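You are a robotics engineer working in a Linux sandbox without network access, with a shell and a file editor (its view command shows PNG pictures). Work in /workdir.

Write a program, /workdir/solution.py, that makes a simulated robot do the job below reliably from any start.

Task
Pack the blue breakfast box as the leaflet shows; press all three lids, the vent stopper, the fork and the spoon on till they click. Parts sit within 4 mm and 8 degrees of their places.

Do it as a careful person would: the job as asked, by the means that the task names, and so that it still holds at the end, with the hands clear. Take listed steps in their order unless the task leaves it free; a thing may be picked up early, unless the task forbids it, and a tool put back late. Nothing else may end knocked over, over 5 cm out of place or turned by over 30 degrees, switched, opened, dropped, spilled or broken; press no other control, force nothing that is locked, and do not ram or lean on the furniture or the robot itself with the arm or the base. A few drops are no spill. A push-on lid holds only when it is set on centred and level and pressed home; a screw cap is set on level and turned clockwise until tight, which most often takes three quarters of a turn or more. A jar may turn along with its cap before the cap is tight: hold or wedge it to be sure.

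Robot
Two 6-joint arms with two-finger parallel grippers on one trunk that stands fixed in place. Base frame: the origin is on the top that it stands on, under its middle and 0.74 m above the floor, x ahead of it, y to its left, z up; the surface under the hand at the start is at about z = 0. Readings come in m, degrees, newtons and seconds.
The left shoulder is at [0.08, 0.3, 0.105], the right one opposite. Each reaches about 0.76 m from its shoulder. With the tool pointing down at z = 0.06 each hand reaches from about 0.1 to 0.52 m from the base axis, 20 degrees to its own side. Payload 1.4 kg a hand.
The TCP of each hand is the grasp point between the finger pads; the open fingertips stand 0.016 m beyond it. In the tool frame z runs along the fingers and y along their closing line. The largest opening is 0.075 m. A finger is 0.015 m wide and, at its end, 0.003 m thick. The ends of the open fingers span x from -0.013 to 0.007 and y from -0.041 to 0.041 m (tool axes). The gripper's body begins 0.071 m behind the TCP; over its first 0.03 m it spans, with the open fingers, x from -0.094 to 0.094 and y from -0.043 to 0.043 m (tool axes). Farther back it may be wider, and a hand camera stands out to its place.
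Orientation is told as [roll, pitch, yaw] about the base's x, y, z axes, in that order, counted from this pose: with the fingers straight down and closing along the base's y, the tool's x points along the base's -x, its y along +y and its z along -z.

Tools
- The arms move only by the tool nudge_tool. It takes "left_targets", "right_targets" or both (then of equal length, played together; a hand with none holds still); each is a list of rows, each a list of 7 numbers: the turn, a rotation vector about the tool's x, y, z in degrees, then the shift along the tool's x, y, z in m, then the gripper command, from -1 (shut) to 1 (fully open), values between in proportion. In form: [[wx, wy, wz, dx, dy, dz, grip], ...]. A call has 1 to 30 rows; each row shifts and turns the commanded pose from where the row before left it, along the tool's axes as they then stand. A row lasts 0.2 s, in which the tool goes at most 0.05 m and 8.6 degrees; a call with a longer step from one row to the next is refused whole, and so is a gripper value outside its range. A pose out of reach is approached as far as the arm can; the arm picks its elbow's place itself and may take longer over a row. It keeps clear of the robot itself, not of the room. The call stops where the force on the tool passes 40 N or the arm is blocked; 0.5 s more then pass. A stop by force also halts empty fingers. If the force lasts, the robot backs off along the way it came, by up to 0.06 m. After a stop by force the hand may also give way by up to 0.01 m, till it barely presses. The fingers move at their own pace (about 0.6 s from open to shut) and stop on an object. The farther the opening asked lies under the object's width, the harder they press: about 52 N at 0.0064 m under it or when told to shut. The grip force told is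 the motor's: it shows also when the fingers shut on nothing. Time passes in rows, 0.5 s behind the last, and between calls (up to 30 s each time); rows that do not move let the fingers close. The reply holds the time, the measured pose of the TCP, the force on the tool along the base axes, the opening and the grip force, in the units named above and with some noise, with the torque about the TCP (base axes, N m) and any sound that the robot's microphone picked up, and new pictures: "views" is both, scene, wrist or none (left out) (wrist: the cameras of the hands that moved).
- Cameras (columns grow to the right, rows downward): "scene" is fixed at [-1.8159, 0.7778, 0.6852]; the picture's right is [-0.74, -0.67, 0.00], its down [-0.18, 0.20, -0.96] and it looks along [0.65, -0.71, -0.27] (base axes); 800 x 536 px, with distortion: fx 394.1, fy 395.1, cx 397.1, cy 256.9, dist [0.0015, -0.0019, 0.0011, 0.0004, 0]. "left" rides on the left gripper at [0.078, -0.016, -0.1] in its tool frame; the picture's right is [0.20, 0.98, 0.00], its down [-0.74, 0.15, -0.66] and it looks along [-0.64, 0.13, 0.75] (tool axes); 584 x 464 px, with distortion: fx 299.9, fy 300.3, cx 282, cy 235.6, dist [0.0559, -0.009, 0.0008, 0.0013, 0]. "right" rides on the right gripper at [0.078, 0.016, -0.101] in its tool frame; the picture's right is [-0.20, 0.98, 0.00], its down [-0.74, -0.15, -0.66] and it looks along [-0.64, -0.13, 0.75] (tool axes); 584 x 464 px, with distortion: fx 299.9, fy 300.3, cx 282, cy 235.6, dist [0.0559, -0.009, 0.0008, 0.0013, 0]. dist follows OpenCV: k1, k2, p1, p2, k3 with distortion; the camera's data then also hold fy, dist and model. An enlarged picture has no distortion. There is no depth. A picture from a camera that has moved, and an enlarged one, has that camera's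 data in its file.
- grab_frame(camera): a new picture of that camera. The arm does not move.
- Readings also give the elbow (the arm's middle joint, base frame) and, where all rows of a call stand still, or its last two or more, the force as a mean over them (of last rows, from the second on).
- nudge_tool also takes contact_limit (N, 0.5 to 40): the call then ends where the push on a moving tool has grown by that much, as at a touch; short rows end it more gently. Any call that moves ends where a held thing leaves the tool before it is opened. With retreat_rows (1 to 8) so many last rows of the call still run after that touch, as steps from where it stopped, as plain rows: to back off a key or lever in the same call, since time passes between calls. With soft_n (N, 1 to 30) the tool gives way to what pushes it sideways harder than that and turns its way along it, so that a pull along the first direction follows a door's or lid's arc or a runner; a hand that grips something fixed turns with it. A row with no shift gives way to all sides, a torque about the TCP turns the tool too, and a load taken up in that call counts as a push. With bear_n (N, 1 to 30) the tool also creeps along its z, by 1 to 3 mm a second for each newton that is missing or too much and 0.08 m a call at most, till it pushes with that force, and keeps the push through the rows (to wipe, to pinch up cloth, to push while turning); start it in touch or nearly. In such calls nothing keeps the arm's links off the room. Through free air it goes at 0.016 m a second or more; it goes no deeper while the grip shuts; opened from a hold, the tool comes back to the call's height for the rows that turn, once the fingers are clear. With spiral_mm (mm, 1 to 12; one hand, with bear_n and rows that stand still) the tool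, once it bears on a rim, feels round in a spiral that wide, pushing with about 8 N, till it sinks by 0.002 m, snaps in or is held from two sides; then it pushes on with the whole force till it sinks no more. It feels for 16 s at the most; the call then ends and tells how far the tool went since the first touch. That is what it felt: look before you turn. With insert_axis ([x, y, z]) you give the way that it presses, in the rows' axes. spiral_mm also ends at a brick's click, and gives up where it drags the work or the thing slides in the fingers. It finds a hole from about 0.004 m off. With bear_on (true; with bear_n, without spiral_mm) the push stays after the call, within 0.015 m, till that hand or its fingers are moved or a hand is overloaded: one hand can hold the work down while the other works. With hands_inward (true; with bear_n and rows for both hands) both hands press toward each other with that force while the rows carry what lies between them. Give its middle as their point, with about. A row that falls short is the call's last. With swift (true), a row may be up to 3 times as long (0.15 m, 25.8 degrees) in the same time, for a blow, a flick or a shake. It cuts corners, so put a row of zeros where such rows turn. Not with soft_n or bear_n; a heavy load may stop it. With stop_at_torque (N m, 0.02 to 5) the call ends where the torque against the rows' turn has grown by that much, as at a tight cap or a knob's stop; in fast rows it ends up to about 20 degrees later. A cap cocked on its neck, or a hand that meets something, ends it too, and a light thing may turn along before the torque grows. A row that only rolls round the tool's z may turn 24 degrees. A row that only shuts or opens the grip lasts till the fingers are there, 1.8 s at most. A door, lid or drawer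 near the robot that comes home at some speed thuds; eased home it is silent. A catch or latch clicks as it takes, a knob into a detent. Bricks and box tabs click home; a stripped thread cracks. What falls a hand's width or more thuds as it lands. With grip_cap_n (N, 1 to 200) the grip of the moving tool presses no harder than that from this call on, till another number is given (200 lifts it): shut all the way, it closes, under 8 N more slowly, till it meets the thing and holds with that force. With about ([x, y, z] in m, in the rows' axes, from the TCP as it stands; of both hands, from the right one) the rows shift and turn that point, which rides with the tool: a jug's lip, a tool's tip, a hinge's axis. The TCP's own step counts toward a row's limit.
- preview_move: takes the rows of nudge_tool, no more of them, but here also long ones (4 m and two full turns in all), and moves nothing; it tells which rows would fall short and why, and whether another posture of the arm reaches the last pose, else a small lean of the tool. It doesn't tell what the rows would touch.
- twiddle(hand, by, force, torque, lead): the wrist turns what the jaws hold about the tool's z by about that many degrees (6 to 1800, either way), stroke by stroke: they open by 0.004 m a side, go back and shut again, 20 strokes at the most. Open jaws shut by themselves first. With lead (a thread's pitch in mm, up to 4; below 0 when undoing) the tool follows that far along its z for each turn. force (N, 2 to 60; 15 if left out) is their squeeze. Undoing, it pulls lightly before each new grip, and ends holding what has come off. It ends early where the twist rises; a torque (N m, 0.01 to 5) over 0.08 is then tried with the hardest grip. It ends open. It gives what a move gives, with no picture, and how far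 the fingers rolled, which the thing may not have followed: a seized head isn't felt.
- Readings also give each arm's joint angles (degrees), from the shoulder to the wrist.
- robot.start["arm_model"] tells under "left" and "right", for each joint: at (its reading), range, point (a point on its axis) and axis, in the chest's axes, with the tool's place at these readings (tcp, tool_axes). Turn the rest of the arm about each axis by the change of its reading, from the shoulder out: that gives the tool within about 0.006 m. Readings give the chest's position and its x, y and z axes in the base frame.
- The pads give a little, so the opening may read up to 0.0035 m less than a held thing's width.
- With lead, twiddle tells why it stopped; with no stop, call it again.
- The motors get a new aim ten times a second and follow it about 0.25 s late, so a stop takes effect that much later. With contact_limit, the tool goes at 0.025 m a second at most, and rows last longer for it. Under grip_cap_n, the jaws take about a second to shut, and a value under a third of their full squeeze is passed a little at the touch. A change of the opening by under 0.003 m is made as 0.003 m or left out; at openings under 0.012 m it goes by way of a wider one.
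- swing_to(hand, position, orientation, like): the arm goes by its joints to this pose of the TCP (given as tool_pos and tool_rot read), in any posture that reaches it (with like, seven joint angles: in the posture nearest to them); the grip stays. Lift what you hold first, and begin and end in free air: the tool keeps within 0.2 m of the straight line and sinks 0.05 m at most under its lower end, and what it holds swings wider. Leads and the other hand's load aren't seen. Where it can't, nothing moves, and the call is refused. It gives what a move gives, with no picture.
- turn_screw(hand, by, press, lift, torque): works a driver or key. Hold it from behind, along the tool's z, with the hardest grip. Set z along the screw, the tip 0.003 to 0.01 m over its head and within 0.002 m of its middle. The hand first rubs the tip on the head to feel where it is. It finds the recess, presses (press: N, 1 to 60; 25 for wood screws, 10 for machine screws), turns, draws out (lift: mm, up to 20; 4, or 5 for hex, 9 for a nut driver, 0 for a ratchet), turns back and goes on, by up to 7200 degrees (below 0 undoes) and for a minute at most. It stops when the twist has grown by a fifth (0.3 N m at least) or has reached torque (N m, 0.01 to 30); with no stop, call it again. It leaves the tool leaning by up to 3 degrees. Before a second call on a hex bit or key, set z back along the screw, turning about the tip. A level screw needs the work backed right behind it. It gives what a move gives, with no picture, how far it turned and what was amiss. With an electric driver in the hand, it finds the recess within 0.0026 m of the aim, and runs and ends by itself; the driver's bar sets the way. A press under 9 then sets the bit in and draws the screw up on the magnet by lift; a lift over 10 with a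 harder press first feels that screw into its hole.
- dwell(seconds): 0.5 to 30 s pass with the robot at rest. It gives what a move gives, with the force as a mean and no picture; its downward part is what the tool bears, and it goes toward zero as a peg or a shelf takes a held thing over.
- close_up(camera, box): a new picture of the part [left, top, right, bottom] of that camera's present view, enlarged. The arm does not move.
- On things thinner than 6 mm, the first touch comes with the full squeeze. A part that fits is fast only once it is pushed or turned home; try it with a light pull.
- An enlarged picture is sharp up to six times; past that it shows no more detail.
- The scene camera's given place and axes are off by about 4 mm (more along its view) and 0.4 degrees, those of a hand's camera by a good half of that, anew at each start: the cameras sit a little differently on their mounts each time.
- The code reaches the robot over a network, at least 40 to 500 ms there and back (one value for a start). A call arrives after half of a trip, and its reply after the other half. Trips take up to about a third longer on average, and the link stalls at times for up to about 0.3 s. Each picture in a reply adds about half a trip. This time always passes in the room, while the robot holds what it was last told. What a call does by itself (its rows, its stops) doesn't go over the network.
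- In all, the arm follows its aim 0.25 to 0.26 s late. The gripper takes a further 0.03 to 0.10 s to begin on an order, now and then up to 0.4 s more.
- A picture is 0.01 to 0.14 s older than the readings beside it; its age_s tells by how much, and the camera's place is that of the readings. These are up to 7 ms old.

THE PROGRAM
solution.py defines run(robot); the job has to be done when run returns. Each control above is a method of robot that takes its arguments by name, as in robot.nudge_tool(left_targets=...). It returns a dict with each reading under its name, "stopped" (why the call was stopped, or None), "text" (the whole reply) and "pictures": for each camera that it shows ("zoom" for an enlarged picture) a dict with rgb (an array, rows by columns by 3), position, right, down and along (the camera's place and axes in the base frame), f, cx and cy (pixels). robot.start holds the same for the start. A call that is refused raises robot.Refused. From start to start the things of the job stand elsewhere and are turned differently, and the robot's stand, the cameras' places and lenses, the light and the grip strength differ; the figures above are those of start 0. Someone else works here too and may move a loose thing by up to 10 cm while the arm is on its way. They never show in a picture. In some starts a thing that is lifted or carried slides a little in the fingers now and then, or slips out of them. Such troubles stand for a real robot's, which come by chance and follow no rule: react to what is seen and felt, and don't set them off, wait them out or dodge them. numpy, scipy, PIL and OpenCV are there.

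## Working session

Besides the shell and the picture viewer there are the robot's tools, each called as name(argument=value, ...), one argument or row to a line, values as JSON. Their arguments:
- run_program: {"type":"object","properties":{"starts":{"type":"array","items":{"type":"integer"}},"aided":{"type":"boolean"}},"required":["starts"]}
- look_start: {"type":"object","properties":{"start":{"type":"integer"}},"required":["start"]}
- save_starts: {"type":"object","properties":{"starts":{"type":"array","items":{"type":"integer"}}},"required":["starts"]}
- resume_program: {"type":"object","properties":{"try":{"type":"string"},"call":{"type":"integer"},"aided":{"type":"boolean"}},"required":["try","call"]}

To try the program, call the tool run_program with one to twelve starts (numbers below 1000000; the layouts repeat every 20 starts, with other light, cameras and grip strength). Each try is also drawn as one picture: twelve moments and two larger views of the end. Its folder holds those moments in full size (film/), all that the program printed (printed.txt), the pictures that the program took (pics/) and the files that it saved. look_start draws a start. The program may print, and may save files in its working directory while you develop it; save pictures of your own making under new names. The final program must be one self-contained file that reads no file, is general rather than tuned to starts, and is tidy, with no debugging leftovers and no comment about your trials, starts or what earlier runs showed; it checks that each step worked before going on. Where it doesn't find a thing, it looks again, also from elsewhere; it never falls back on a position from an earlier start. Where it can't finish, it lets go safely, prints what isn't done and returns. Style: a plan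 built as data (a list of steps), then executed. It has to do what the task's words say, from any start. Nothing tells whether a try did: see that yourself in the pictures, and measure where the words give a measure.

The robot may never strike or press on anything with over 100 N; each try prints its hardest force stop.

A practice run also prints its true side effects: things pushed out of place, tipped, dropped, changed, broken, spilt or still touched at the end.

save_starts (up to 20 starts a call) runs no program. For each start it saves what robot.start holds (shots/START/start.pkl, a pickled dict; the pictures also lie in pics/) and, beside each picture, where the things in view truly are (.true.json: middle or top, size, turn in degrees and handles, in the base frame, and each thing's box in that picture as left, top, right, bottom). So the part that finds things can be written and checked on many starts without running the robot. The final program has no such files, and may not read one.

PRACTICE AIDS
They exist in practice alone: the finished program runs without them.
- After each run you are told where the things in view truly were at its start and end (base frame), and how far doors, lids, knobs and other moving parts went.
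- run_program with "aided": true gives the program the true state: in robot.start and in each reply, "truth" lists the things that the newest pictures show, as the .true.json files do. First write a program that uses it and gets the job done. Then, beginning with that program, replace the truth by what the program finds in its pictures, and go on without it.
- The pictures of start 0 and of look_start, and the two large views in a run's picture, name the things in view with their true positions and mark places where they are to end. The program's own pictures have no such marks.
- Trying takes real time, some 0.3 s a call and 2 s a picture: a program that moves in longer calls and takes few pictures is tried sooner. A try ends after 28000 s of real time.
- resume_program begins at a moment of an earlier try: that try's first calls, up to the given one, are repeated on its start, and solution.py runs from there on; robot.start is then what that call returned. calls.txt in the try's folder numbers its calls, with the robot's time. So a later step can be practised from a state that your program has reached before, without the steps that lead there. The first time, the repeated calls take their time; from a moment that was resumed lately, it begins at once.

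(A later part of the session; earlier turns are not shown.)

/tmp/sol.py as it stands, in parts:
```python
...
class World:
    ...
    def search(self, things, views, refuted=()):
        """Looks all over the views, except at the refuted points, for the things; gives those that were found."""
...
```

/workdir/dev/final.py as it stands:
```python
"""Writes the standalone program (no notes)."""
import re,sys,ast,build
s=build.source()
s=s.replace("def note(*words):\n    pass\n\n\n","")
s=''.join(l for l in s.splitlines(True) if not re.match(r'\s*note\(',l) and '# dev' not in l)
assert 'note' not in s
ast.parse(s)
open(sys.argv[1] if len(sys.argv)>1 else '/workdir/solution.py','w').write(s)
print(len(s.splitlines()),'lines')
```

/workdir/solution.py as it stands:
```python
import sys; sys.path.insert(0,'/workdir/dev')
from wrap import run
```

```bash
cd /workdir; cat > dev/lidstat.py <<'EOF'
import glob,re,numpy as np
rows=[]
for f in sorted(glob.glob('/workdir/runs/1[2-9][0-9]_start*/log.txt')):
    L=open(f).read().split('\n'); step=None; pend=None; presses=[]
    for l in L:
        m=re.search(r'STEP (.*)',l)
        if m: step=m[1]; pend=None; presses=[]
        if step and 'pot lid' in step:
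            m=re.search(r'onto est\(([-\d. ]+)\)',l)
            if m: onto=[float(x) for x in m[1].split()]
            m=re.search(r' press (\d+) \[(.*?)\]',l)
            if m: presses.append((int(m[1]),[float(x) for x in m[2].split()]))
            if 'pressed True' in l: pend=1
            m=re.search(r'seated .*est\(([-\d. ]+)\)',l)
            if m and pend:
                e=[float(x) for x in m[1].split()]; pend=None
                rows.append((f.split('/')[-2],step,e[0]-58,abs(e[1])-30.5,e[0]-onto[0],e[1]-onto[1],presses[-1][0] if presses else 0))
a=np.array([r[2:] for r in rows]); d=np.hypot(a[:,0],a[:,1]); print(len(a)); print(np.histogram(d,[0,1,2,2.3,3,4,5,6,8,20])[0])
for r,x in zip(rows,d):
    if x>3: print(r[0],r[1],np.round(r[2:],1))
for f in range(10,75,5):
    k=a[:,4]==f
    if k.any(): print(f,k.sum(),np.hypot(a[k,2],a[k,3]).mean().round(2),np.hypot(a[k,2],a[k,3]).max().round(1))
EOF
./py lidstat.py; grep -n "def wind_up" -A14 src/b_chain.py
```

```text
172
[83 64 13  5  5  1  1  0  0]
131_start217 green pot lid [-4.  -0.7 -4.3 -1.2 45. ]
131_start222 red pot lid [-2.2 -2.4 -2.6  1.3 30. ]
143_start371 green pot lid [-0.3 -3.2  0.2 -2.5 30. ]
150_start517 red pot lid [-3.   0.5 -3.4 -0.1 50. ]
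156_start542 red pot lid [-3.1  2.2 -3.7 -2.2 50. ]
157_start547 red pot lid [-1.4 -3.  -0.8  0.5 30. ]
157_start556 red pot lid [-4.9  1.9 -6.  -1.1 40. ]
10 4 0.88 1.4
15 7 0.5 0.9
20 28 0.89 2.8
25 43 0.7 1.9
30 31 0.99 2.9
35 23 0.74 2.0
40 18 1.5 6.1
45 14 1.37 4.5
50 3 3.12 4.3
55 1 1.8 1.8
58:    def wind_up(self, q, point):
59-        """How far beyond q the joints are aimed for each newton with which a point of the tool presses down."""
60-        heights = apply(self.forward(q + 1e-4 * np.eye(7, 6)), point)[:, 0, 2]
61-        return (heights[6] - heights[:6]) / 1e-4 / self.STIFFNESS
62-
63-    def loads(self, q):
64-        """Gravity's torque on the shoulder, elbow, wrist pitch and side tilt, in N m."""
65-        shoulder, elbow, end, wrist, tool = (T[..., :3, :] for T in self.frames(q))
66-        masses = [(tool @ [-0.01, 0, -0.11, 1], 9), (end[..., 3], 9), (elbow[..., 3], 12)]
67-        joints = [(shoulder, shoulder[..., 1], 3), (elbow, elbow[..., 1], 2),
68-                  (end, end[..., 1], 1), (wrist, end[..., 0], 1)]
69-        return np.stack([sum(weight * np.cross(at - frame[..., 3], axis)[..., 2] for at, weight in masses[:n])
70-                         for frame, axis, n in joints], axis=-1)
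71-
72-
```

run_program(
  starts=[556,557,558,559,560,561,562,563,564,565,566,567],
)

```text
start 556: the program ran to its end; ended at 956 s after 550 calls; force stops 0; side effects: none; picture: runs/158_start556/film.png
truly, at the start (base frame, m): blue breakfast box middle [0.317, -0.078, 0.028], turned -104.0 degrees; long divider middle [0.404, 0.128, 0.033], turned -90.0 degrees; short divider middle [0.259, 0.13, 0.033], turned 0.0 degrees; green dip pot middle [0.175, 0.103, 0.023], turned -60.0 degrees; red dip pot middle [0.234, 0.295, 0.028], turned -90.0 degrees; toasted sandwich middle [0.394, 0.323, 0.026], turned 179.0 degrees; toasted sandwich middle [0.419, 0.218, 0.026], turned 0.0 degrees; green pot lid middle [0.314, 0.21, 0.015], turned -90.0 degrees; red pot lid middle [0.285, 0.391, 0.013], turned 1.0 degrees; box lid middle [0.404, -0.325, 0.026], turned -90.0 degrees; orange vent stopper middle [0.165, -0.237, 0.009], turned 89.0 degrees; orange fork middle [0.234, -0.309, 0.023], turned -90.0 degrees; orange spoon middle [0.294, -0.308, 0.023], turned -90.0 degrees; black packing board middle [0.344, -0.355, 0.009], turned -90.0 degrees; grey packing board middle [0.344, 0.235, 0.013], turned -90.0 degrees; leaflet middle [0.608, -0.072, 0.133], turned -87.0 degrees
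truly, at the end (base frame, m): blue breakfast box middle [0.318, -0.08, 0.028], turned -104.0 degrees; long divider middle [0.312, -0.101, 0.027], turned -104.0 degrees; toasted sandwich middle [0.3, -0.037, 0.02], turned 76.0 degrees; toasted sandwich middle [0.352, -0.05, 0.02], turned -104.0 degrees; red pot lid middle [0.273, -0.127, 0.037], turned -115.0 degrees; box lid middle [0.318, -0.08, 0.064], turned -104.0 degrees; orange vent stopper middle [0.3, -0.151, 0.063], turned -151.0 degrees; orange fork middle [0.276, -0.068, 0.068], turned -104.0 degrees; orange spoon middle [0.36, -0.09, 0.068], turned -104.0 degrees; napkin middle [0.326, -0.62, 0.024], its own corners [[0.333, -0.635, 0.001], [0.389, -0.701, 0.005], [0.402, -0.629, 0.031], [0.207, -0.533, 0.003]], 23% lying open; black packing board middle [0.344, -0.355, 0.009], turned -90.0 degrees; grey packing board middle [0.344, 0.235, 0.013], turned -90.0 degrees

start 557: the program ran to its end; ended at 1103 s after 537 calls; force stops 0; side effects: none; picture: runs/158_start557/film.png
truly, at the start (base frame, m): blue breakfast box middle [0.295, -0.049, 0.028], turned -93.0 degrees; long divider middle [0.354, 0.128, 0.033], turned -90.0 degrees; short divider middle [0.209, 0.13, 0.033], turned 0.0 degrees; green dip pot middle [0.125, 0.207, 0.023], turned -12.0 degrees; toasted sandwich middle [0.297, 0.404, 0.023], turned 118.0 degrees; toasted sandwich middle [0.09, 0.127, 0.016], turned -3.0 degrees; red pot lid middle [0.186, 0.369, 0.015], turned 75.0 degrees; box lid middle [0.343, -0.299, 0.026], turned -92.0 degrees; orange fork middle [0.173, -0.277, 0.023], turned -92.0 degrees; orange spoon middle [0.233, -0.279, 0.023], turned -92.0 degrees; black packing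 board middle [0.282, -0.327, 0.009], turned -92.0 degrees; grey packing board middle [0.294, 0.235, 0.013], turned -90.0 degrees; leaflet middle [0.551, -0.073, 0.133], turned -89.0 degrees; napkin middle [0.276, -0.62, 0.024], its own corners [[0.283, -0.635, 0.001], [0.339, -0.701, 0.005], [0.352, -0.629, 0.031], [0.157, -0.533, 0.003]], 23% lying open; black parts board middle [0.334, 0.25, -0.271], turned -90.0 degrees; blue cooling board middle [0.334, -0.37, -0.264], turned -90.0 degrees
truly, at the end (base frame, m): blue breakfast box middle [0.295, -0.052, 0.028], turned -93.0 degrees; long divider middle [0.293, -0.073, 0.027], turned -93.0 degrees; toasted sandwich middle [0.271, -0.013, 0.02], turned -93.0 degrees; box lid middle [0.295, -0.052, 0.064], turned -93.0 degrees; orange vent stopper middle [0.292, -0.125, 0.063], turned -53.0 degrees; orange fork middle [0.252, -0.049, 0.068], turned -93.0 degrees; orange spoon middle [0.338, -0.053, 0.068], turned -92.0 degrees; napkin middle [0.276, -0.62, 0.024], its own corners [[0.283, -0.635, 0.001], [0.339, -0.701, 0.005], [0.352, -0.629, 0.031], [0.157, -0.533, 0.003]], 23% lying open; black packing board middle [0.282, -0.327, 0.009], turned -92.0 degrees; grey packing board middle [0.294, 0.235, 0.013], turned -90.0 degrees

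start 558: the program ran to its end; ended at 1026 s after 524 calls; force stops 0; side effects: none; picture: runs/158_start558/film.png
truly, at the start (base frame, m): blue breakfast box middle [0.337, -0.066, 0.028], turned -114.0 degrees; long divider middle [0.404, 0.128, 0.033], turned -90.0 degrees; short divider middle [0.259, 0.13, 0.033], turned 0.0 degrees; green dip pot middle [0.136, 0.159, 0.018], turned 177.0 degrees; red dip pot middle [0.234, 0.295, 0.028], turned -90.0 degrees; toasted sandwich middle [0.468, 0.38, 0.026], turned 16.0 degrees; toasted sandwich middle [0.419, 0.218, 0.026], turned 0.0 degrees; green pot lid middle [0.314, 0.21, 0.015], turned -90.0 degrees; red pot lid middle [0.255, 0.363, 0.015], turned -40.0 degrees; box lid middle [0.404, -0.325, 0.026], turned -90.0 degrees; orange fork middle [0.234, -0.309, 0.023], turned -90.0 degrees; orange spoon middle [0.294, -0.308, 0.023], turned -90.0 degrees; black packing board middle [0.344, -0.355, 0.009], turned -90.0 degrees; grey packing board middle [0.344, 0.235, 0.013], turned -90.0 degrees; leaflet middle [0.603, -0.075, 0.133], turned -92.0 degrees; napkin middle [0.326, -0.62, 0.024], its own corners [[0.333, -0.635, 0.001], [0.389, -0.701, 0.005], [0.402, -0.629, 0.031], [0.207, -0.533, 0.003]], 23% lying open
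truly, at the end (base frame, m): blue breakfast box middle [0.338, -0.066, 0.028], turned -114.0 degrees; long divider middle [0.329, -0.086, 0.027], turned -114.0 degrees; toasted sandwich middle [0.327, -0.023, 0.02], turned -114.0 degrees; toasted sandwich middle [0.377, -0.044, 0.02], turned -114.0 degrees; box lid middle [0.338, -0.066, 0.064], turned -115.0 degrees; orange vent stopper middle [0.307, -0.133, 0.063], turned -97.0 degrees; orange fork middle [0.299, -0.047, 0.068], turned -115.0 degrees; orange spoon middle [0.377, -0.083, 0.068], turned -115.0 degrees; napkin middle [0.326, -0.62, 0.024], its own corners [[0.333, -0.635, 0.001], [0.389, -0.701, 0.005], [0.402, -0.629, 0.031], [0.207, -0.533, 0.003]], 23% lying open; black packing board middle [0.344, -0.355, 0.009], turned -90.0 degrees; grey packing board middle [0.344, 0.235, 0.013], turned -90.0 degrees

start 559: the program ran to its end; ended at 974 s after 530 calls; force stops 0; side effects: none; picture: runs/158_start559/film.png
truly, at the start (base frame, m): blue breakfast box middle [0.296, -0.055, 0.028], turned -79.0 degrees; long divider middle [0.404, 0.128, 0.033], turned -90.0 degrees; short divider middle [0.259, 0.13, 0.033], turned 0.0 degrees; green dip pot middle [0.406, 0.242, 0.028], turned -62.0 degrees; red dip pot middle [0.234, 0.295, 0.028], turned -90.0 degrees; toasted sandwich middle [0.434, 0.345, 0.026], turned 129.0 degrees; toasted sandwich middle [0.268, 0.378, 0.026], turned 150.0 degrees; green pot lid middle [0.314, 0.21, 0.015], turned -90.0 degrees; red pot lid middle [0.503, 0.238, 0.013], turned -25.0 degrees; box lid middle [0.394, -0.314, 0.026], turned -92.0 degrees; orange fork middle [0.225, -0.29, 0.023], turned -92.0 degrees; orange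 spoon middle [0.285, -0.292, 0.023], turned -92.0 degrees; grey packing board middle [0.344, 0.235, 0.013], turned -90.0 degrees; black packing board middle [0.333, -0.341, 0.009], turned -92.0 degrees; leaflet middle [0.596, -0.06, 0.133], turned -90.0 degrees; napkin middle [0.326, -0.62, 0.024], its own corners [[0.333, -0.635, 0.001], [0.389, -0.701, 0.005], [0.402, -0.629, 0.031], [0.207, -0.533, 0.003]], 23% lying open
truly, at the end (base frame, m): blue breakfast box middle [0.295, -0.058, 0.028], turned -79.0 degrees; long divider middle [0.299, -0.079, 0.027], turned -79.0 degrees; green dip pot middle [0.336, -0.108, 0.022], turned -142.0 degrees; toasted sandwich middle [0.261, -0.028, 0.02], turned 101.0 degrees; toasted sandwich middle [0.314, -0.016, 0.02], turned 101.0 degrees; red pot lid middle [0.274, -0.119, 0.037], turned -30.0 degrees; box lid middle [0.295, -0.058, 0.064], turned -79.0 degrees; orange vent stopper middle [0.309, -0.131, 0.063], turned 66.0 degrees; orange fork middle [0.253, -0.066, 0.068], turned -79.0 degrees; orange spoon middle [0.337, -0.049, 0.068], turned -79.0 degrees; napkin middle [0.326, -0.62, 0.024], its own corners [[0.333, -0.635, 0.001], [0.389, -0.701, 0.005], [0.402, -0.629, 0.031], [0.207, -0.533, 0.003]], 23% lying open; black packing board middle [0.333, -0.341, 0.009], turned -92.0 degrees; grey packing board middle [0.344, 0.235, 0.013], turned -90.0 degrees

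start 560: the program ran to its end; ended at 939 s after 532 calls; force stops 0; side effects: none; picture: runs/158_start560/film.png
truly, at the start (base frame, m): blue breakfast box middle [0.306, -0.043, 0.028], turned -97.0 degrees; long divider middle [0.404, 0.128, 0.033], turned -90.0 degrees; green dip pot middle [0.135, 0.151, 0.018], turned -166.0 degrees; red dip pot middle [0.234, 0.295, 0.028], turned -90.0 degrees; toasted sandwich middle [0.501, 0.359, 0.024], turned -55.0 degrees; toasted sandwich middle [0.173, 0.007, 0.016], turned -111.0 degrees; green pot lid middle [0.314, 0.21, 0.015], turned -90.0 degrees; red pot lid middle [0.291, 0.379, 0.015], turned -117.0 degrees; box lid middle [0.461, -0.399, 0.026], turned -171.0 degrees; orange vent stopper middle [0.163, -0.28, 0.009], turned -146.0 degrees; orange fork middle [0.234, -0.309, 0.023], turned -90.0 degrees; orange spoon middle [0.294, -0.308, 0.023], turned -90.0 degrees; black packing board middle [0.344, -0.355, 0.009], turned -90.0 degrees; grey packing board middle [0.344, 0.235, 0.013], turned -90.0 degrees; leaflet middle [0.609, -0.066, 0.133], turned -91.0 degrees; napkin middle [0.326, -0.62, 0.024], its own corners [[0.333, -0.635, 0.001], [0.389, -0.701, 0.005], [0.402, -0.629, 0.031], [0.207, -0.533, 0.003]], 23% lying open
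truly, at the end (base frame, m): blue breakfast box middle [0.308, -0.047, 0.028], turned -97.0 degrees; long divider middle [0.304, -0.069, 0.027], turned -97.0 degrees; toasted sandwich middle [0.285, -0.006, 0.02], turned 83.0 degrees; red pot lid middle [0.267, -0.101, 0.037], turned 116.0 degrees; box lid middle [0.308, -0.047, 0.064], turned -97.0 degrees; orange vent stopper middle [0.299, -0.121, 0.063], turned 25.0 degrees; orange fork middle [0.265, -0.041, 0.068], turned -97.0 degrees; orange spoon middle [0.351, -0.052, 0.068], turned -97.0 degrees; napkin middle [0.326, -0.62, 0.024], its own corners [[0.333, -0.635, 0.001], [0.389, -0.701, 0.005], [0.402, -0.629, 0.031], [0.207, -0.533, 0.003]], 23% lying open; black packing board middle [0.344, -0.355, 0.009], turned -90.0 degrees; grey packing board middle [0.344, 0.235, 0.013], turned -90.0 degrees

start 561: the program ran to its end; ended at 1432 s after 655 calls; force stops 0; side effects: none; picture: runs/158_start561/film.png
truly, at the start (base frame, m): blue breakfast box middle [0.326, 0.015, 0.028], turned -97.0 degrees; long divider middle [0.404, 0.228, 0.033], turned -90.0 degrees; short divider middle [0.259, 0.23, 0.033], turned 0.0 degrees; green dip pot middle [0.24, 0.146, 0.021], turned -1.0 degrees; toasted sandwich middle [0.159, 0.455, 0.016], turned -91.0 degrees; toasted sandwich middle [0.519, 0.322, 0.021], turned -109.0 degrees; green pot lid middle [0.314, 0.31, 0.015], turned -90.0 degrees; red pot lid middle [0.144, 0.194, 0.005], turned 165.0 degrees; box lid middle [0.404, -0.225, 0.026], turned -90.0 degrees; orange vent stopper middle [0.204, -0.087, 0.009], turned 105.0 degrees; orange fork middle [0.234, -0.209, 0.023], turned -90.0 degrees; orange spoon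 middle [0.294, -0.208, 0.023], turned -90.0 degrees; grey packing board middle [0.344, 0.335, 0.013], turned -90.0 degrees; black packing board middle [0.344, -0.255, 0.009], turned -90.0 degrees; napkin middle [0.326, -0.52, 0.024], its own corners [[0.333, -0.535, 0.001], [0.389, -0.601, 0.005], [0.402, -0.529, 0.031], [0.207, -0.433, 0.003]], 23% lying open; leaflet middle [0.596, 0.04, 0.133], turned -90.0 degrees
truly, at the end (base frame, m): blue breakfast box middle [0.325, 0.015, 0.028], turned -97.0 degrees; long divider middle [0.323, -0.007, 0.027], turned -97.0 degrees; toasted sandwich middle [0.303, 0.055, 0.02], turned 83.0 degrees; green pot lid middle [0.35, -0.048, 0.037], turned -112.0 degrees; box lid middle [0.325, 0.015, 0.064], turned -97.0 degrees; orange vent stopper middle [0.316, -0.059, 0.063], turned 172.0 degrees; orange fork middle [0.283, 0.02, 0.068], turned -96.0 degrees; orange spoon middle [0.368, 0.01, 0.068], turned -97.0 degrees; napkin middle [0.326, -0.52, 0.024], its own corners [[0.333, -0.535, 0.001], [0.389, -0.601, 0.005], [0.402, -0.529, 0.031], [0.207, -0.433, 0.003]], 23% lying open; grey packing board middle [0.344, 0.335, 0.013], turned -90.0 degrees; black packing board middle [0.344, -0.255, 0.009], turned -90.0 degrees

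start 562: the program ran to its end; ended at 1054 s after 527 calls; force stops 0; side effects: none; picture: runs/158_start562/film.png
truly, at the start (base frame, m): blue breakfast box middle [0.327, -0.044, 0.028], turned -98.0 degrees; long divider middle [0.404, 0.128, 0.033], turned -90.0 degrees; short divider middle [0.259, 0.13, 0.033], turned 0.0 degrees; green dip pot middle [0.151, 0.164, 0.018], turned 115.0 degrees; red dip pot middle [0.234, 0.295, 0.028], turned -90.0 degrees; toasted sandwich middle [0.34, 0.293, 0.026], turned 19.0 degrees; toasted sandwich middle [0.181, 0.005, 0.016], turned -160.0 degrees; red pot lid middle [0.332, 0.384, 0.015], turned -77.0 degrees; box lid middle [0.381, -0.314, 0.026], turned -94.0 degrees; orange fork middle [0.212, -0.285, 0.023], turned -94.0 degrees; orange spoon middle [0.272, -0.289, 0.023], turned -94.0 degrees; grey packing board middle [0.344, 0.235, 0.013], turned -90.0 degrees; black packing board middle [0.319, -0.339, 0.009], turned -94.0 degrees; white salad board middle [0.316, -0.36, -0.158], turned -90.0 degrees; beech toast board middle [0.316, 0.22, -0.137], turned -90.0 degrees; avocado slice middle [0.261, -0.28, -0.147], turned -93.0 degrees
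truly, at the end (base frame, m): blue breakfast box middle [0.329, -0.044, 0.028], turned -99.0 degrees; long divider middle [0.326, -0.065, 0.027], turned -99.0 degrees; toasted sandwich middle [0.307, -0.002, 0.02], turned -98.0 degrees; red pot lid middle [0.289, -0.095, 0.037], turned 5.0 degrees; box lid middle [0.329, -0.044, 0.064], turned -99.0 degrees; orange vent stopper middle [0.318, -0.117, 0.063], turned -136.0 degrees; orange fork middle [0.286, -0.037, 0.068], turned -99.0 degrees; orange spoon middle [0.371, -0.049, 0.068], turned -99.0 degrees; napkin middle [0.326, -0.62, 0.024], its own corners [[0.333, -0.635, 0.001], [0.389, -0.701, 0.005], [0.402, -0.629, 0.031], [0.207, -0.533, 0.003]], 23% lying open; black packing board middle [0.319, -0.339, 0.009], turned -94.0 degrees; tomato slice middle [0.273, -0.457, -0.148], turned -40.0 degrees; grey packing board middle [0.344, 0.235, 0.013], turned -90.0 degrees; tomato slice middle [0.273, -0.375, -0.148], turned -90.0 degrees; white salad board middle [0.316, -0.36, -0.158], turned -90.0 degrees; avocado slice middle [0.261, -0.28, -0.147], turned -93.0 degrees

start 563: the program ran to its end; ended at 1063 s after 567 calls; force stops 0; side effects: none; picture: runs/158_start563/film.png
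truly, at the start (base frame, m): blue breakfast box middle [0.281, -0.025, 0.028], turned -107.0 degrees; long divider middle [0.354, 0.178, 0.033], turned -90.0 degrees; short divider middle [0.209, 0.18, 0.033], turned 0.0 degrees; green dip pot middle [0.382, 0.473, 0.021], turned 175.0 degrees; red dip pot middle [0.184, 0.345, 0.028], turned -90.0 degrees; toasted sandwich middle [0.405, 0.367, 0.026], turned -7.0 degrees; toasted sandwich middle [0.373, 0.291, 0.026], turned -170.0 degrees; green pot lid middle [0.264, 0.26, 0.015], turned -90.0 degrees; red pot lid middle [0.131, 0.182, 0.012], turned 78.0 degrees; box lid middle [0.342, -0.275, 0.026], turned -88.0 degrees; orange vent stopper middle [0.131, -0.12, 0.009], turned 8.0 degrees; orange fork middle [0.172, -0.264, 0.023], turned -88.0 degrees; orange spoon middle [0.232, -0.262, 0.023], turned -88.0 degrees; grey packing board middle [0.294, 0.285, 0.013], turned -90.0 degrees; black packing board middle [0.283, -0.307, 0.009], turned -88.0 degrees; leaflet middle [0.566, -0.034, 0.133], turned -91.0 degrees
truly, at the end (base frame, m): blue breakfast box middle [0.28, -0.025, 0.028], turned -107.0 degrees; long divider middle [0.274, -0.046, 0.027], turned -107.0 degrees; green dip pot middle [0.293, -0.09, 0.022], turned 113.0 degrees; toasted sandwich middle [0.265, 0.018, 0.02], turned -107.0 degrees; toasted sandwich middle [0.317, 0.003, 0.02], turned -107.0 degrees; box lid middle [0.28, -0.025, 0.064], turned -107.0 degrees; orange vent stopper middle [0.259, -0.096, 0.063], turned -7.0 degrees; orange fork middle [0.239, -0.012, 0.068], turned -107.0 degrees; orange spoon middle [0.321, -0.037, 0.068], turned -107.0 degrees; napkin middle [0.276, -0.57, 0.024], its own corners [[0.283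, -0.585, 0.001], [0.339, -0.651, 0.005], [0.352, -0.579, 0.031], [0.157, -0.483, 0.003]], 23% lying open; black packing board middle [0.283, -0.307, 0.009], turned -88.0 degrees; grey packing board middle [0.294, 0.285, 0.013], turned -90.0 degrees

start 564: the program ran to its end; ended at 1050 s after 705 calls; force stops 0; side effects: none; picture: runs/158_start564/film.png
truly, at the start (base frame, m): blue breakfast box middle [0.322, 0.031, 0.028], turned -73.0 degrees; long divider middle [0.404, 0.228, 0.033], turned -90.0 degrees; short divider middle [0.259, 0.23, 0.033], turned 0.0 degrees; green dip pot middle [0.233, 0.189, 0.028], turned -86.0 degrees; red dip pot middle [0.234, 0.395, 0.028], turned -90.0 degrees; toasted sandwich middle [0.451, 0.381, 0.026], turned -62.0 degrees; toasted sandwich middle [0.306, 0.483, 0.026], turned -41.0 degrees; green pot lid middle [0.314, 0.31, 0.015], turned -90.0 degrees; red pot lid middle [0.019, 0.147, 0.005], turned 150.0 degrees; box lid middle [0.404, -0.225, 0.026], turned -90.0 degrees; orange vent stopper middle [0.446, -0.073, 0.009], turned -44.0 degrees; orange fork middle [0.234, -0.209, 0.023], turned -90.0 degrees; orange spoon middle [0.294, -0.208, 0.023], turned -90.0 degrees; grey packing board middle [0.344, 0.335, 0.013], turned -90.0 degrees; black packing board middle [0.344, -0.255, 0.009], turned -90.0 degrees; napkin middle [0.326, -0.52, 0.024], its own corners [[0.333, -0.535, 0.001], [0.389, -0.601, 0.005], [0.402, -0.529, 0.031], [0.207, -0.433, 0.003]], 23% lying open
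truly, at the end (base frame, m): blue breakfast box middle [0.321, 0.034, 0.028], turned -72.0 degrees; long divider middle [0.328, 0.013, 0.027], turned -72.0 degrees; toasted sandwich middle [0.336, 0.078, 0.02], turned 108.0 degrees; toasted sandwich middle [0.284, 0.062, 0.02], turned -72.0 degrees; green pot lid middle [0.368, -0.012, 0.037], turned -176.0 degrees; box lid middle [0.321, 0.034, 0.064], turned -72.0 degrees; orange vent stopper middle [0.344, -0.036, 0.063], turned 174.0 degrees; orange fork middle [0.28, 0.022, 0.068], turned -72.0 degrees; orange spoon middle [0.362, 0.048, 0.068], turned -72.0 degrees; napkin middle [0.326, -0.52, 0.024], its own corners [[0.333, -0.535, 0.001], [0.389, -0.601, 0.005], [0.402, -0.529, 0.031], [0.207, -0.433, 0.003]], 23% lying open; grey packing board middle [0.344, 0.335, 0.013], turned -90.0 degrees; black packing board middle [0.344, -0.255, 0.009], turned -90.0 degrees

start 565: the program ran to its end; ended at 1065 s after 552 calls; force stops 0; side effects: none; picture: runs/158_start565/film.png
truly, at the start (base frame, m): blue breakfast box middle [0.341, -0.057, 0.028], turned -98.0 degrees; long divider middle [0.404, 0.128, 0.033], turned -90.0 degrees; short divider middle [0.259, 0.13, 0.033], turned 0.0 degrees; green dip pot middle [0.385, 0.295, 0.028], turned -43.0 degrees; red dip pot middle [0.234, 0.295, 0.028], turned -90.0 degrees; toasted sandwich middle [0.484, 0.338, 0.026], turned 50.0 degrees; toasted sandwich middle [0.334, 0.4, 0.023], turned -78.0 degrees; red pot lid middle [0.134, 0.182, 0.005], turned -126.0 degrees; box lid middle [0.378, -0.319, 0.026], turned -88.0 degrees; orange fork middle [0.207, -0.31, 0.023], turned -88.0 degrees; orange spoon middle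 [0.267, -0.307, 0.023], turned -88.0 degrees; grey packing board middle [0.344, 0.235, 0.013], turned -90.0 degrees; black packing board middle [0.319, -0.352, 0.009], turned -88.0 degrees; leaflet middle [0.607, -0.068, 0.133], turned -87.0 degrees; napkin middle [0.326, -0.62, 0.024], its own corners [[0.333, -0.635, 0.001], [0.389, -0.701, 0.005], [0.402, -0.629, 0.031], [0.207, -0.533, 0.003]], 23% lying open
truly, at the end (base frame, m): blue breakfast box middle [0.34, -0.058, 0.028], turned -99.0 degrees; long divider middle [0.337, -0.08, 0.027], turned -99.0 degrees; green dip pot middle [0.363, -0.121, 0.022], turned 83.0 degrees; toasted sandwich middle [0.319, -0.017, 0.02], turned -99.0 degrees; toasted sandwich middle [0.373, -0.025, 0.02], turned 81.0 degrees; box lid middle [0.34, -0.058, 0.064], turned -99.0 degrees; orange vent stopper middle [0.329, -0.131, 0.063], turned 173.0 degrees; orange fork middle [0.298, -0.051, 0.068], turned -99.0 degrees; orange spoon middle [0.383, -0.064, 0.068], turned -99.0 degrees; napkin middle [0.326, -0.62, 0.024], its own corners [[0.333, -0.635, 0.001], [0.389, -0.701, 0.005], [0.402, -0.629, 0.031], [0.207, -0.533, 0.003]], 23% lying open; black packing board middle [0.319, -0.352, 0.009], turned -88.0 degrees; grey packing board middle [0.344, 0.235, 0.013], turned -90.0 degrees

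start 566: the program ran to its end; ended at 1100 s after 601 calls; force stops 0; side effects: none; picture: runs/158_start566/film.png
truly, at the start (base frame, m): blue breakfast box middle [0.286, 0.203, 0.028], turned -90.0 degrees; long divider middle [0.354, 0.378, 0.033], turned -90.0 degrees; short divider middle [0.209, 0.38, 0.033], turned 0.0 degrees; green dip pot middle [0.101, 0.532, 0.018], turned 6.0 degrees; red dip pot middle [0.184, 0.545, 0.028], turned -90.0 degrees; toasted sandwich middle [0.461, 0.559, 0.023], turned 127.0 degrees; toasted sandwich middle [0.358, 0.567, 0.026], turned -105.0 degrees; green pot lid middle [0.264, 0.46, 0.015], turned -90.0 degrees; box lid middle [0.391, -0.117, 0.026], turned 167.0 degrees; orange fork middle [0.172, -0.039, 0.023], turned -93.0 degrees; orange spoon middle [0.231, -0.042, 0.023], turned -93.0 degrees; napkin middle [0.276, -0.37, 0.024], its own corners [[0.283, -0.385, 0.001], [0.339, -0.451, 0.005], [0.352, -0.379, 0.031], [0.157, -0.283, 0.003]], 23% lying open; grey packing board middle [0.294, 0.485, 0.013], turned -90.0 degrees; black packing board middle [0.279, -0.091, 0.009], turned -93.0 degrees
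truly, at the end (base frame, m): blue breakfast box middle [0.286, 0.201, 0.028], turned -90.0 degrees; long divider middle [0.285, 0.18, 0.027], turned -90.0 degrees; short divider middle [0.285, 0.145, 0.027], turned -90.0 degrees; green dip pot middle [0.316, 0.143, 0.022], turned 170.0 degrees; red dip pot middle [0.255, 0.144, 0.022], turned 117.0 degrees; toasted sandwich middle [0.313, 0.24, 0.02], turned 90.0 degrees; toasted sandwich middle [0.259, 0.238, 0.02], turned 90.0 degrees; green pot lid middle [0.316, 0.143, 0.037], turned 119.0 degrees; box lid middle [0.286, 0.201, 0.064], turned -90.0 degrees; orange vent stopper middle [0.286, 0.127, 0.063], turned -90.0 degrees; orange fork middle [0.243, 0.202, 0.068], turned -90.0 degrees; orange spoon middle [0.329, 0.202, 0.068], turned -91.0 degrees; grey packing board middle [0.294, 0.485, 0.013], turned -90.0 degrees; napkin middle [0.276, -0.37, 0.024], its own corners [[0.283, -0.385, 0.001], [0.339, -0.451, 0.005], [0.352, -0.379, 0.031], [0.157, -0.283, 0.003]], 23% lying open

start 567: the program ran to its end; ended at 902 s after 570 calls; force stops 0; side effects: none; picture: runs/158_start567/film.png
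truly, at the start (base frame, m): blue breakfast box middle [0.305, 0.029, 0.028], turned -91.0 degrees; long divider middle [0.404, 0.228, 0.033], turned -90.0 degrees; green dip pot middle [0.436, 0.117, 0.018], turned 69.0 degrees; red dip pot middle [0.234, 0.395, 0.028], turned -90.0 degrees; toasted sandwich middle [0.404, 0.295, 0.026], turned -135.0 degrees; toasted sandwich middle [0.344, 0.469, 0.026], turned -10.0 degrees; green pot lid middle [0.314, 0.31, 0.015], turned -90.0 degrees; red pot lid middle [0.039, 0.113, 0.005], turned -37.0 degrees; box lid middle [0.404, -0.225, 0.026], turned -90.0 degrees; orange fork middle [0.234, -0.209, 0.023], turned -90.0 degrees; orange spoon middle [0.294, -0.208, 0.023], turned -90.0 degrees; grey packing board middle [0.344, 0.335, 0.013], turned -90.0 degrees; black packing board middle [0.344, -0.255, 0.009], turned -90.0 degrees; napkin middle [0.326, -0.52, 0.024], its own corners [[0.333, -0.535, 0.001], [0.389, -0.601, 0.005], [0.402, -0.529, 0.031], [0.207, -0.433, 0.003]], 23% lying open; leaflet middle [0.609, 0.065, 0.133], turned -89.0 degrees
truly, at the end (base frame, m): blue breakfast box middle [0.305, 0.028, 0.028], turned -91.0 degrees; long divider middle [0.304, 0.007, 0.027], turned -91.0 degrees; green dip pot middle [0.335, -0.029, 0.022], turned 131.0 degrees; toasted sandwich middle [0.333, 0.067, 0.02], turned 90.0 degrees; toasted sandwich middle [0.278, 0.067, 0.02], turned -91.0 degrees; green pot lid middle [0.335, -0.029, 0.037], turned -60.0 degrees; box lid middle [0.305, 0.028, 0.064], turned -91.0 degrees; orange vent stopper middle [0.304, -0.046, 0.063], turned -4.0 degrees; orange fork middle [0.262, 0.03, 0.068], turned -91.0 degrees; orange spoon middle [0.348, 0.028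, 0.068], turned -91.0 degrees; napkin middle [0.326, -0.52, 0.024], its own corners [[0.333, -0.535, 0.001], [0.389, -0.601, 0.005], [0.402, -0.529, 0.031], [0.207, -0.433, 0.003]], 23% lying open; grey packing board middle [0.344, 0.335, 0.013], turned -90.0 degrees; black packing board middle [0.344, -0.255, 0.009], turned -90.0 degrees
```

```bash
cd /workdir; ./sm runs/158_* 2>&1 | cut -c1-700; cat runs/158_*/printed.txt | head; grep -A14 "STEP red pot lid" runs/158_start556/log.txt | head -3; grep "seated\|carry red pot lid" runs/158_start556/log.txt | cut -c1-120
```

```text
== 158_start556 
#240 green pot lid (left, 3.8, relay, 0, 0);
   
== 158_start557 
#146 green pot (right, 7, relay, 9, 20);#161 the fingers did not get round the green pot;#165 green pot (left, 8.4, relay, 15, 30);
   
== 158_start558 
#221 green pot lid (left, 3.8, relay, 0, 0);#395 stopper (right, 8.5, relay, 16, 30);
   
== 158_start559 
#146 green pot (left, 4.1, relay, 0, 0);#232 green pot lid (left, 4.2, relay, 0, 0);
   
== 158_start560 
#256 first sandwich (left, 4.6, relay, 16, 20);
   
== 158_start561 
#144 green pot (right, 13.2, relay, 0, 0);#154 the fingers did not get round the green pot;#157 green pot (left, 13.2, relay, 5, 10);#187 green pot (left, 11.2, relay, 50, 40);#340 first sandwich (left, 8, relay, 7, 10);#493 the stopper is not where it was;#497 found [225.1 -25 0.1] 15;#507 stopper (left, 10.8, relay, 16, 40);
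   
== 158_start562 
#221 green pot lid (left, 3.9, relay, 0, 0);
   
== 158_start563 
#153 green pot (left, 13, relay, 0, 0);#174 green pot (left, 11.2, relay, 42, 50);
   
== 158_start564 
#282 the fingers did not get round the red pot lid;#378 red pot lid (right, 7.7, relay, 20, 20);
   
== 158_start565 
#139 green pot (left, 3.8, relay, 0, 0);#229 green pot lid (left, 4.7, relay, 0, 0);#388 the box lid is not where it was;#392 found [378.2 -383.1 10 ] 0.0012;
   
== 158_start566 
#87 the hand is empty;#91 found [235.7 381 10 ] 0.000942;#166 the green pot is not where it was;#170 found [74.8 507.8 -0 ] 0.00141;#318 second sandwich (left, 10.5, relay, 9, 0);#331 the hand is empty;#335 found [477.8 556.3 8.5] 9.25;#341 second sandwich (left, 10.4, relay, 9, 0);#396 box lid (left, 8.5, relay, 30, 30);
   
== 158_start567 
#187 red pot lid (right, 4.9, relay, 10, 10);
   
#183/58 STEP red pot lid
#183/58 carry red pot lid ('left', 2.2, '', 3, 20)
   .184 r n17  [ 167.4 -533.1  217. ] F [ 1.  1. -2.] w75.0 g0  
#71/28 seated [0.0 -0.0 0.2 -0.4 0.2 -0.0] est(21.7 0.2 26.8 0.2)
#112/40 seated [0.0 -0.0 0.6 -0.8 1.2 0.0] est(56.3 -0.8 26.8 0.5)
#142/49 seated [0.1 0.0 0.1 0.1 -0.0 0.1] est(58.1 -30.4 22.0 0.0)
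#183/58 seated [-0.0 0.0 0.0 -0.6 -0.5 0.2] est(58.5 29.9 22.1 0.0)
#183/58 carry red pot lid ('left', 2.2, '', 3, 20)
#224/67 seated [0.0 -0.0 0.0 1.0 2.9 0.9] est(55.1 -29.5 38.1 0.0)
#224/67 carry red pot lid ('right', 2.7, '', 0, 0)
#238/70 seated [0.0 -0.1 -0.0 -1.0 0.5 1.1] est(57.3 -31.4 38.2 0.0)
#313/87 seated [-0.0 0.0 0.0 -5.8 0.3 1.2] est(57.7 24.7 38.3 0.0)
#327/90 seated [-0.0 0.0 0.0 -1.5 1.1 1.1] est(57.3 28.8 38.3 0.0)
#357/99 seated [-0.0 -0.0 -0.1 1.0 0.1 0.1] est(-36.5 -26.9 20.6 -0.1)
#390/108 seated [0.0 0.0 0.4 0.5 -1.2 0.1] est(-37.0 25.8 20.6 0.4)
#392/109 seated [0.0 0.0 -0.1 -1.3 0.1 1.4] est(57.5 -31.7 38.6 0.0)
#394/110 seated [-0.0 0.0 -0.1 -1.6 1.2 1.2] est(57.3 28.6 38.4 0.0)
#396/111 seated [-0.0 -0.0 0.0 1.1 -0.2 0.3] est(-36.4 -27.2 20.8 0.0)
#479/133 seated [-0.0 -0.0 -0.0 0.1 0.1 0.2] est(72.8 -1.2 63.8 0.0)
#481/134 seated [-0.0 0.0 -0.0 0.4 0.2 0.1] est(72.7 -1.6 63.8 0.0)
#514/143 seated [-0.0 -0.0 -0.2 -0.2 -0.3 0.2] est(-1.6 -44.0 69.1 -0.4)
#548/152 seated [-0.0 -0.1 0.5 -0.5 0.0 -0.1] est(-1.6 42.3 68.5 0.2)
```

```bash
cd /workdir; cp -r src src_bak_158; ./py final.py; wc -l solution.py; awk 'length>120' solution.py | head; grep -n "note(\|open(\|pickle\|truth\|TODO\|import " solution.py; python3 -m pyflakes solution.py 2>&1 | head; python3 -c "import ast;ast.parse(open('solution.py').read());print('ok')"; diff dev/standalone_150.py solution.py; sed -n 1,30p solution.py; grep -n "#" solution.py; cp solution.py dev/standalone_158.py
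```

```text
2166 lines
2166 solution.py
9:import re
10:from copy import copy
11:from dataclasses import dataclass, field, replace
12:from functools import cache, cached_property
13:from itertools import combinations, permutations, product
15:import cv2
16:import numpy as np
17:from scipy.ndimage import gaussian_filter1d
18:from scipy.optimize import least_squares
19:from scipy.spatial import ConvexHull
20:from scipy.spatial.distance import cdist
21:from scipy.spatial.transform import Rotation
315:        """How far points lie outside; less than the truth near corners."""
python3.13: No module named pyflakes
ok
523c523
<     'sandwich': Kind(SANDWICH, HALF, 5, 25, {UPRIGHT: [((x, 0, 21), 0, 43) for x in (0, -10, 10, -25, 25)]}, 2, 36,
---
>     'sandwich': Kind(SANDWICH, HALF, 5, 25, {UPRIGHT: [((x, 0, 21), 0, 43) for x in (0, -10, 10, -25, 25)]}, 2, 37,
827c827
< FLOORS = np.array([0, 10]) * MM
---
> FLOORS, PERCHES = np.array([0, 10]) * MM, np.array([36, 52, 66]) * MM
925c925
<     return found
---
>     return np.reshape(found, (-1, 4, 4))
962c962
<         """Everything but the things given, as (shape, pose)."""
---
>         """Everything but the things given, as (shape, pose); a pot lid stands for the pot that it is fast on."""
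963a964
>         without += tuple(t.parent for t in placed if t.kind.shape is POT_LID)
986a988,992
>     def perched(self, thing, T):
>         """Whether a loose part at the pose T would lie on top of the box, or of what is in it."""
>         points = apply(T, thing.kind.shape.corners)
>         return not thing.parent and points[:, 2].min() > 25 * MM and self.over_box(points.mean(0))
> 
1043c1049,1065
<         """Fits a thing at each place where its colour shows and no other thing accounts for that."""
---
>         """Fits a thing wherever it may be.
> 
>         If it was lost close to the box, it may lie on top of that, among things much like it; there it must match well.
>         """
>         def fits(places):
>             return [self.measure(thing, views, T, thing.kind.reach * MM, lost) for T in places]
> 
>         known = [t for t in self.things.values() if t not in lost and t.pose is not None and t.kind.shape is not BOARD]
>         guesses = fits(self.places(thing, views, thing.pose[2, 3] if thing.parent else thing.kind.floor * MM, known))
>         if thing.taken and not thing.parent and self.over_box(thing.middle * [1, 1, 0], 60 * MM):
>             known = [t for t in known if not (t.parent and t.base is self['box'])]
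>             high = fits(T for z in PERCHES for T in self.places(thing, views, z, known) if self.perched(thing, T))
>             guesses += [guess for guess in high if guess.match > 0.7]
>         return guesses
> 
>     def places(self, thing, views, floor, known):
>         """Poses on a floor at which a thing's colour shows and none of the known things accounts for that."""
1045,1048c1067,1068
<         floor = thing.pose[2, 3] if thing.parent else kind.floor * MM
<         prints = [(shape, T) for shape, T in self.shapes(*lost) if shape is LEAFLET]
<         colour = thing.colour if kind.stable else 'ridge'
<         votes = plan_map(views, colour, floor + kind.level * MM, prints) * self.table
---
>         prints = [(LEAFLET, other.pose) for other in known if other.kind.shape is LEAFLET]
>         votes = plan_map(views, thing.colour if kind.stable else 'ridge', floor + kind.level * MM, prints) * self.table
1051,1058c1071,1075
<         for other in self.things.values():
<             if other not in lost and other.pose is not None and other.kind.shape is not BOARD:
<                 if other.colour == thing.colour or other.kind.shape is LEAFLET:
<                     votes *= 1 - cv2.dilate(footprint(other.kind.shape, other.pose), np.ones((5, 5)))
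<         places = seeds(votes, kind.shape, min(kind.period, HALF), 6 if kind.stable else 10)
<         if kind.period == WHOLE and not kind.marks:
<             places += [T @ spin(2, HALF) for T in places]
<         return [self.measure(thing, views, shift(z=floor) @ T, kind.reach * MM, lost) for T in places]
---
>         for other in known:
>             if other.colour == thing.colour or other.kind.shape is LEAFLET:
>                 votes *= 1 - cv2.dilate(footprint(other.kind.shape, other.pose), np.ones((5, 5)))
>         places = shift(z=floor) @ seeds(votes, kind.shape, min(kind.period, HALF), 6 if kind.stable else 10)
>         return [*places, *(T @ spin(2, HALF) for T in places if kind.period == WHOLE and not kind.marks)]
1062,1063c1079,1080
<         kind = thing.kind
<         guess = Guess(kind.shape, self.tint(thing, T), T, doubt(kind.lean, 10, 20, 1 + min(kind.lean * 2, 5)))
---
>         lean = 15 if self.perched(thing, T) else thing.kind.lean
>         guess = Guess(thing.kind.shape, self.tint(thing, T), T, doubt(lean, 10, 20, 1 + min(lean * 2, 5)))
1091c1108,1110
<         kind, shape = thing.kind, thing.kind.shape
---
>         kind, shape, perched = thing.kind, thing.kind.shape, self.perched(thing, guess.pose)
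>         if perched and not self['box lid'].parent:
>             return guess
1096,1097c1115,1117
<         boxed = shape.radius < 0.1 and self.over_box(guess.middle, 0)
<         floors = self['box'].pose[2:3, 3] + 4 * MM if boxed else np.r_[FLOORS, [kind.floor * MM] * bool(kind.stands)]
---
>         floors = np.r_[FLOORS, [kind.floor * MM] * bool(kind.stands)]
>         if shape.radius < 0.1 and self.over_box(guess.middle, 0):
>             floors = self['box lid'].pose[2:3, 3] + 11 * MM if perched else self['box'].pose[2:3, 3] + 4 * MM
1259,1260c1279,1280
<         A soft part holds only once it has given way. Met flat, it stops the fingers too soon, so they try again aslant.
<         From then on they are told to stay wide enough not to dent it.
---
>         On a soft part they are told to stay wide enough not to dent it. It holds only once it has given way;
>         met flat, it stops the fingers too soon, so they try again aslant.
1268c1288
<                 self.grip(0)
---
>                 self.grip(kind.least * MM)
1272d1291
<         self.opening = kind.least * MM
1733a1753,1754
>                 if self.world.perched(thing, thing.pose):
>                     guesses[-1].doubt = doubt(4, slack, slack, 5)
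1794c1815
<         arm, box = carry.arm, self.world['box']
---
>         arm, box, lid = carry.arm, self.world['box'], self.world['box lid']
1796c1817
<         if not thing.parent and self.world.over_box(thing.middle) and not self.world['box lid'].parent:
---
>         if not (thing.parent or lid.parent or thing is lid) and self.world.over_box(thing.middle):
"""Pack the breakfast box as its leaflet shows.

Each arm first looks over the table and calibrates itself on the grain of the
wood. Parts are found by colour and measured by fitting their outlines. PLAN,
at the end of the file, lists the steps; each is checked by sight and repeated
if its part is not in place. Lengths are in m and angles in rad, except in the
shape tables, which are in mm.
"""
import re
from copy import copy
from dataclasses import dataclass, field, replace
from functools import cache, cached_property
from itertools import combinations, permutations, product

import cv2
import numpy as np
from scipy.ndimage import gaussian_filter1d
from scipy.optimize import least_squares
from scipy.spatial import ConvexHull
from scipy.spatial.distance import cdist
from scipy.spatial.transform import Rotation

MM = 0.001
DEG = np.pi / 180
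UP = np.array([0.0, 0.0, 1.0])


class Setback(Exception):
    """An attempt went wrong; the step may be tried again."""

36:# ------------------------------------------------------------------ geometry
113:# ---------------------------------------------------------------- kinematics
230:# -------------------------------------------------------------------- shapes
533:# ------------------------------------------------------------------- colours
575:# ------------------------------------------------------------------ pictures
735:# --------------------------------------------------------------- calibration
823:# ------------------------------------------------------------- finding things
1143:# -------------------------------------------------------------------- moving
1429:# ---------------------------------------------------------- choosing a hold
1647:# -------------------------------------------------------------------- skills
2100:# ---------------------------------------------------------------------- plan
2144:# A step whose part is already in only checks it, and shifts it back if need be.
```

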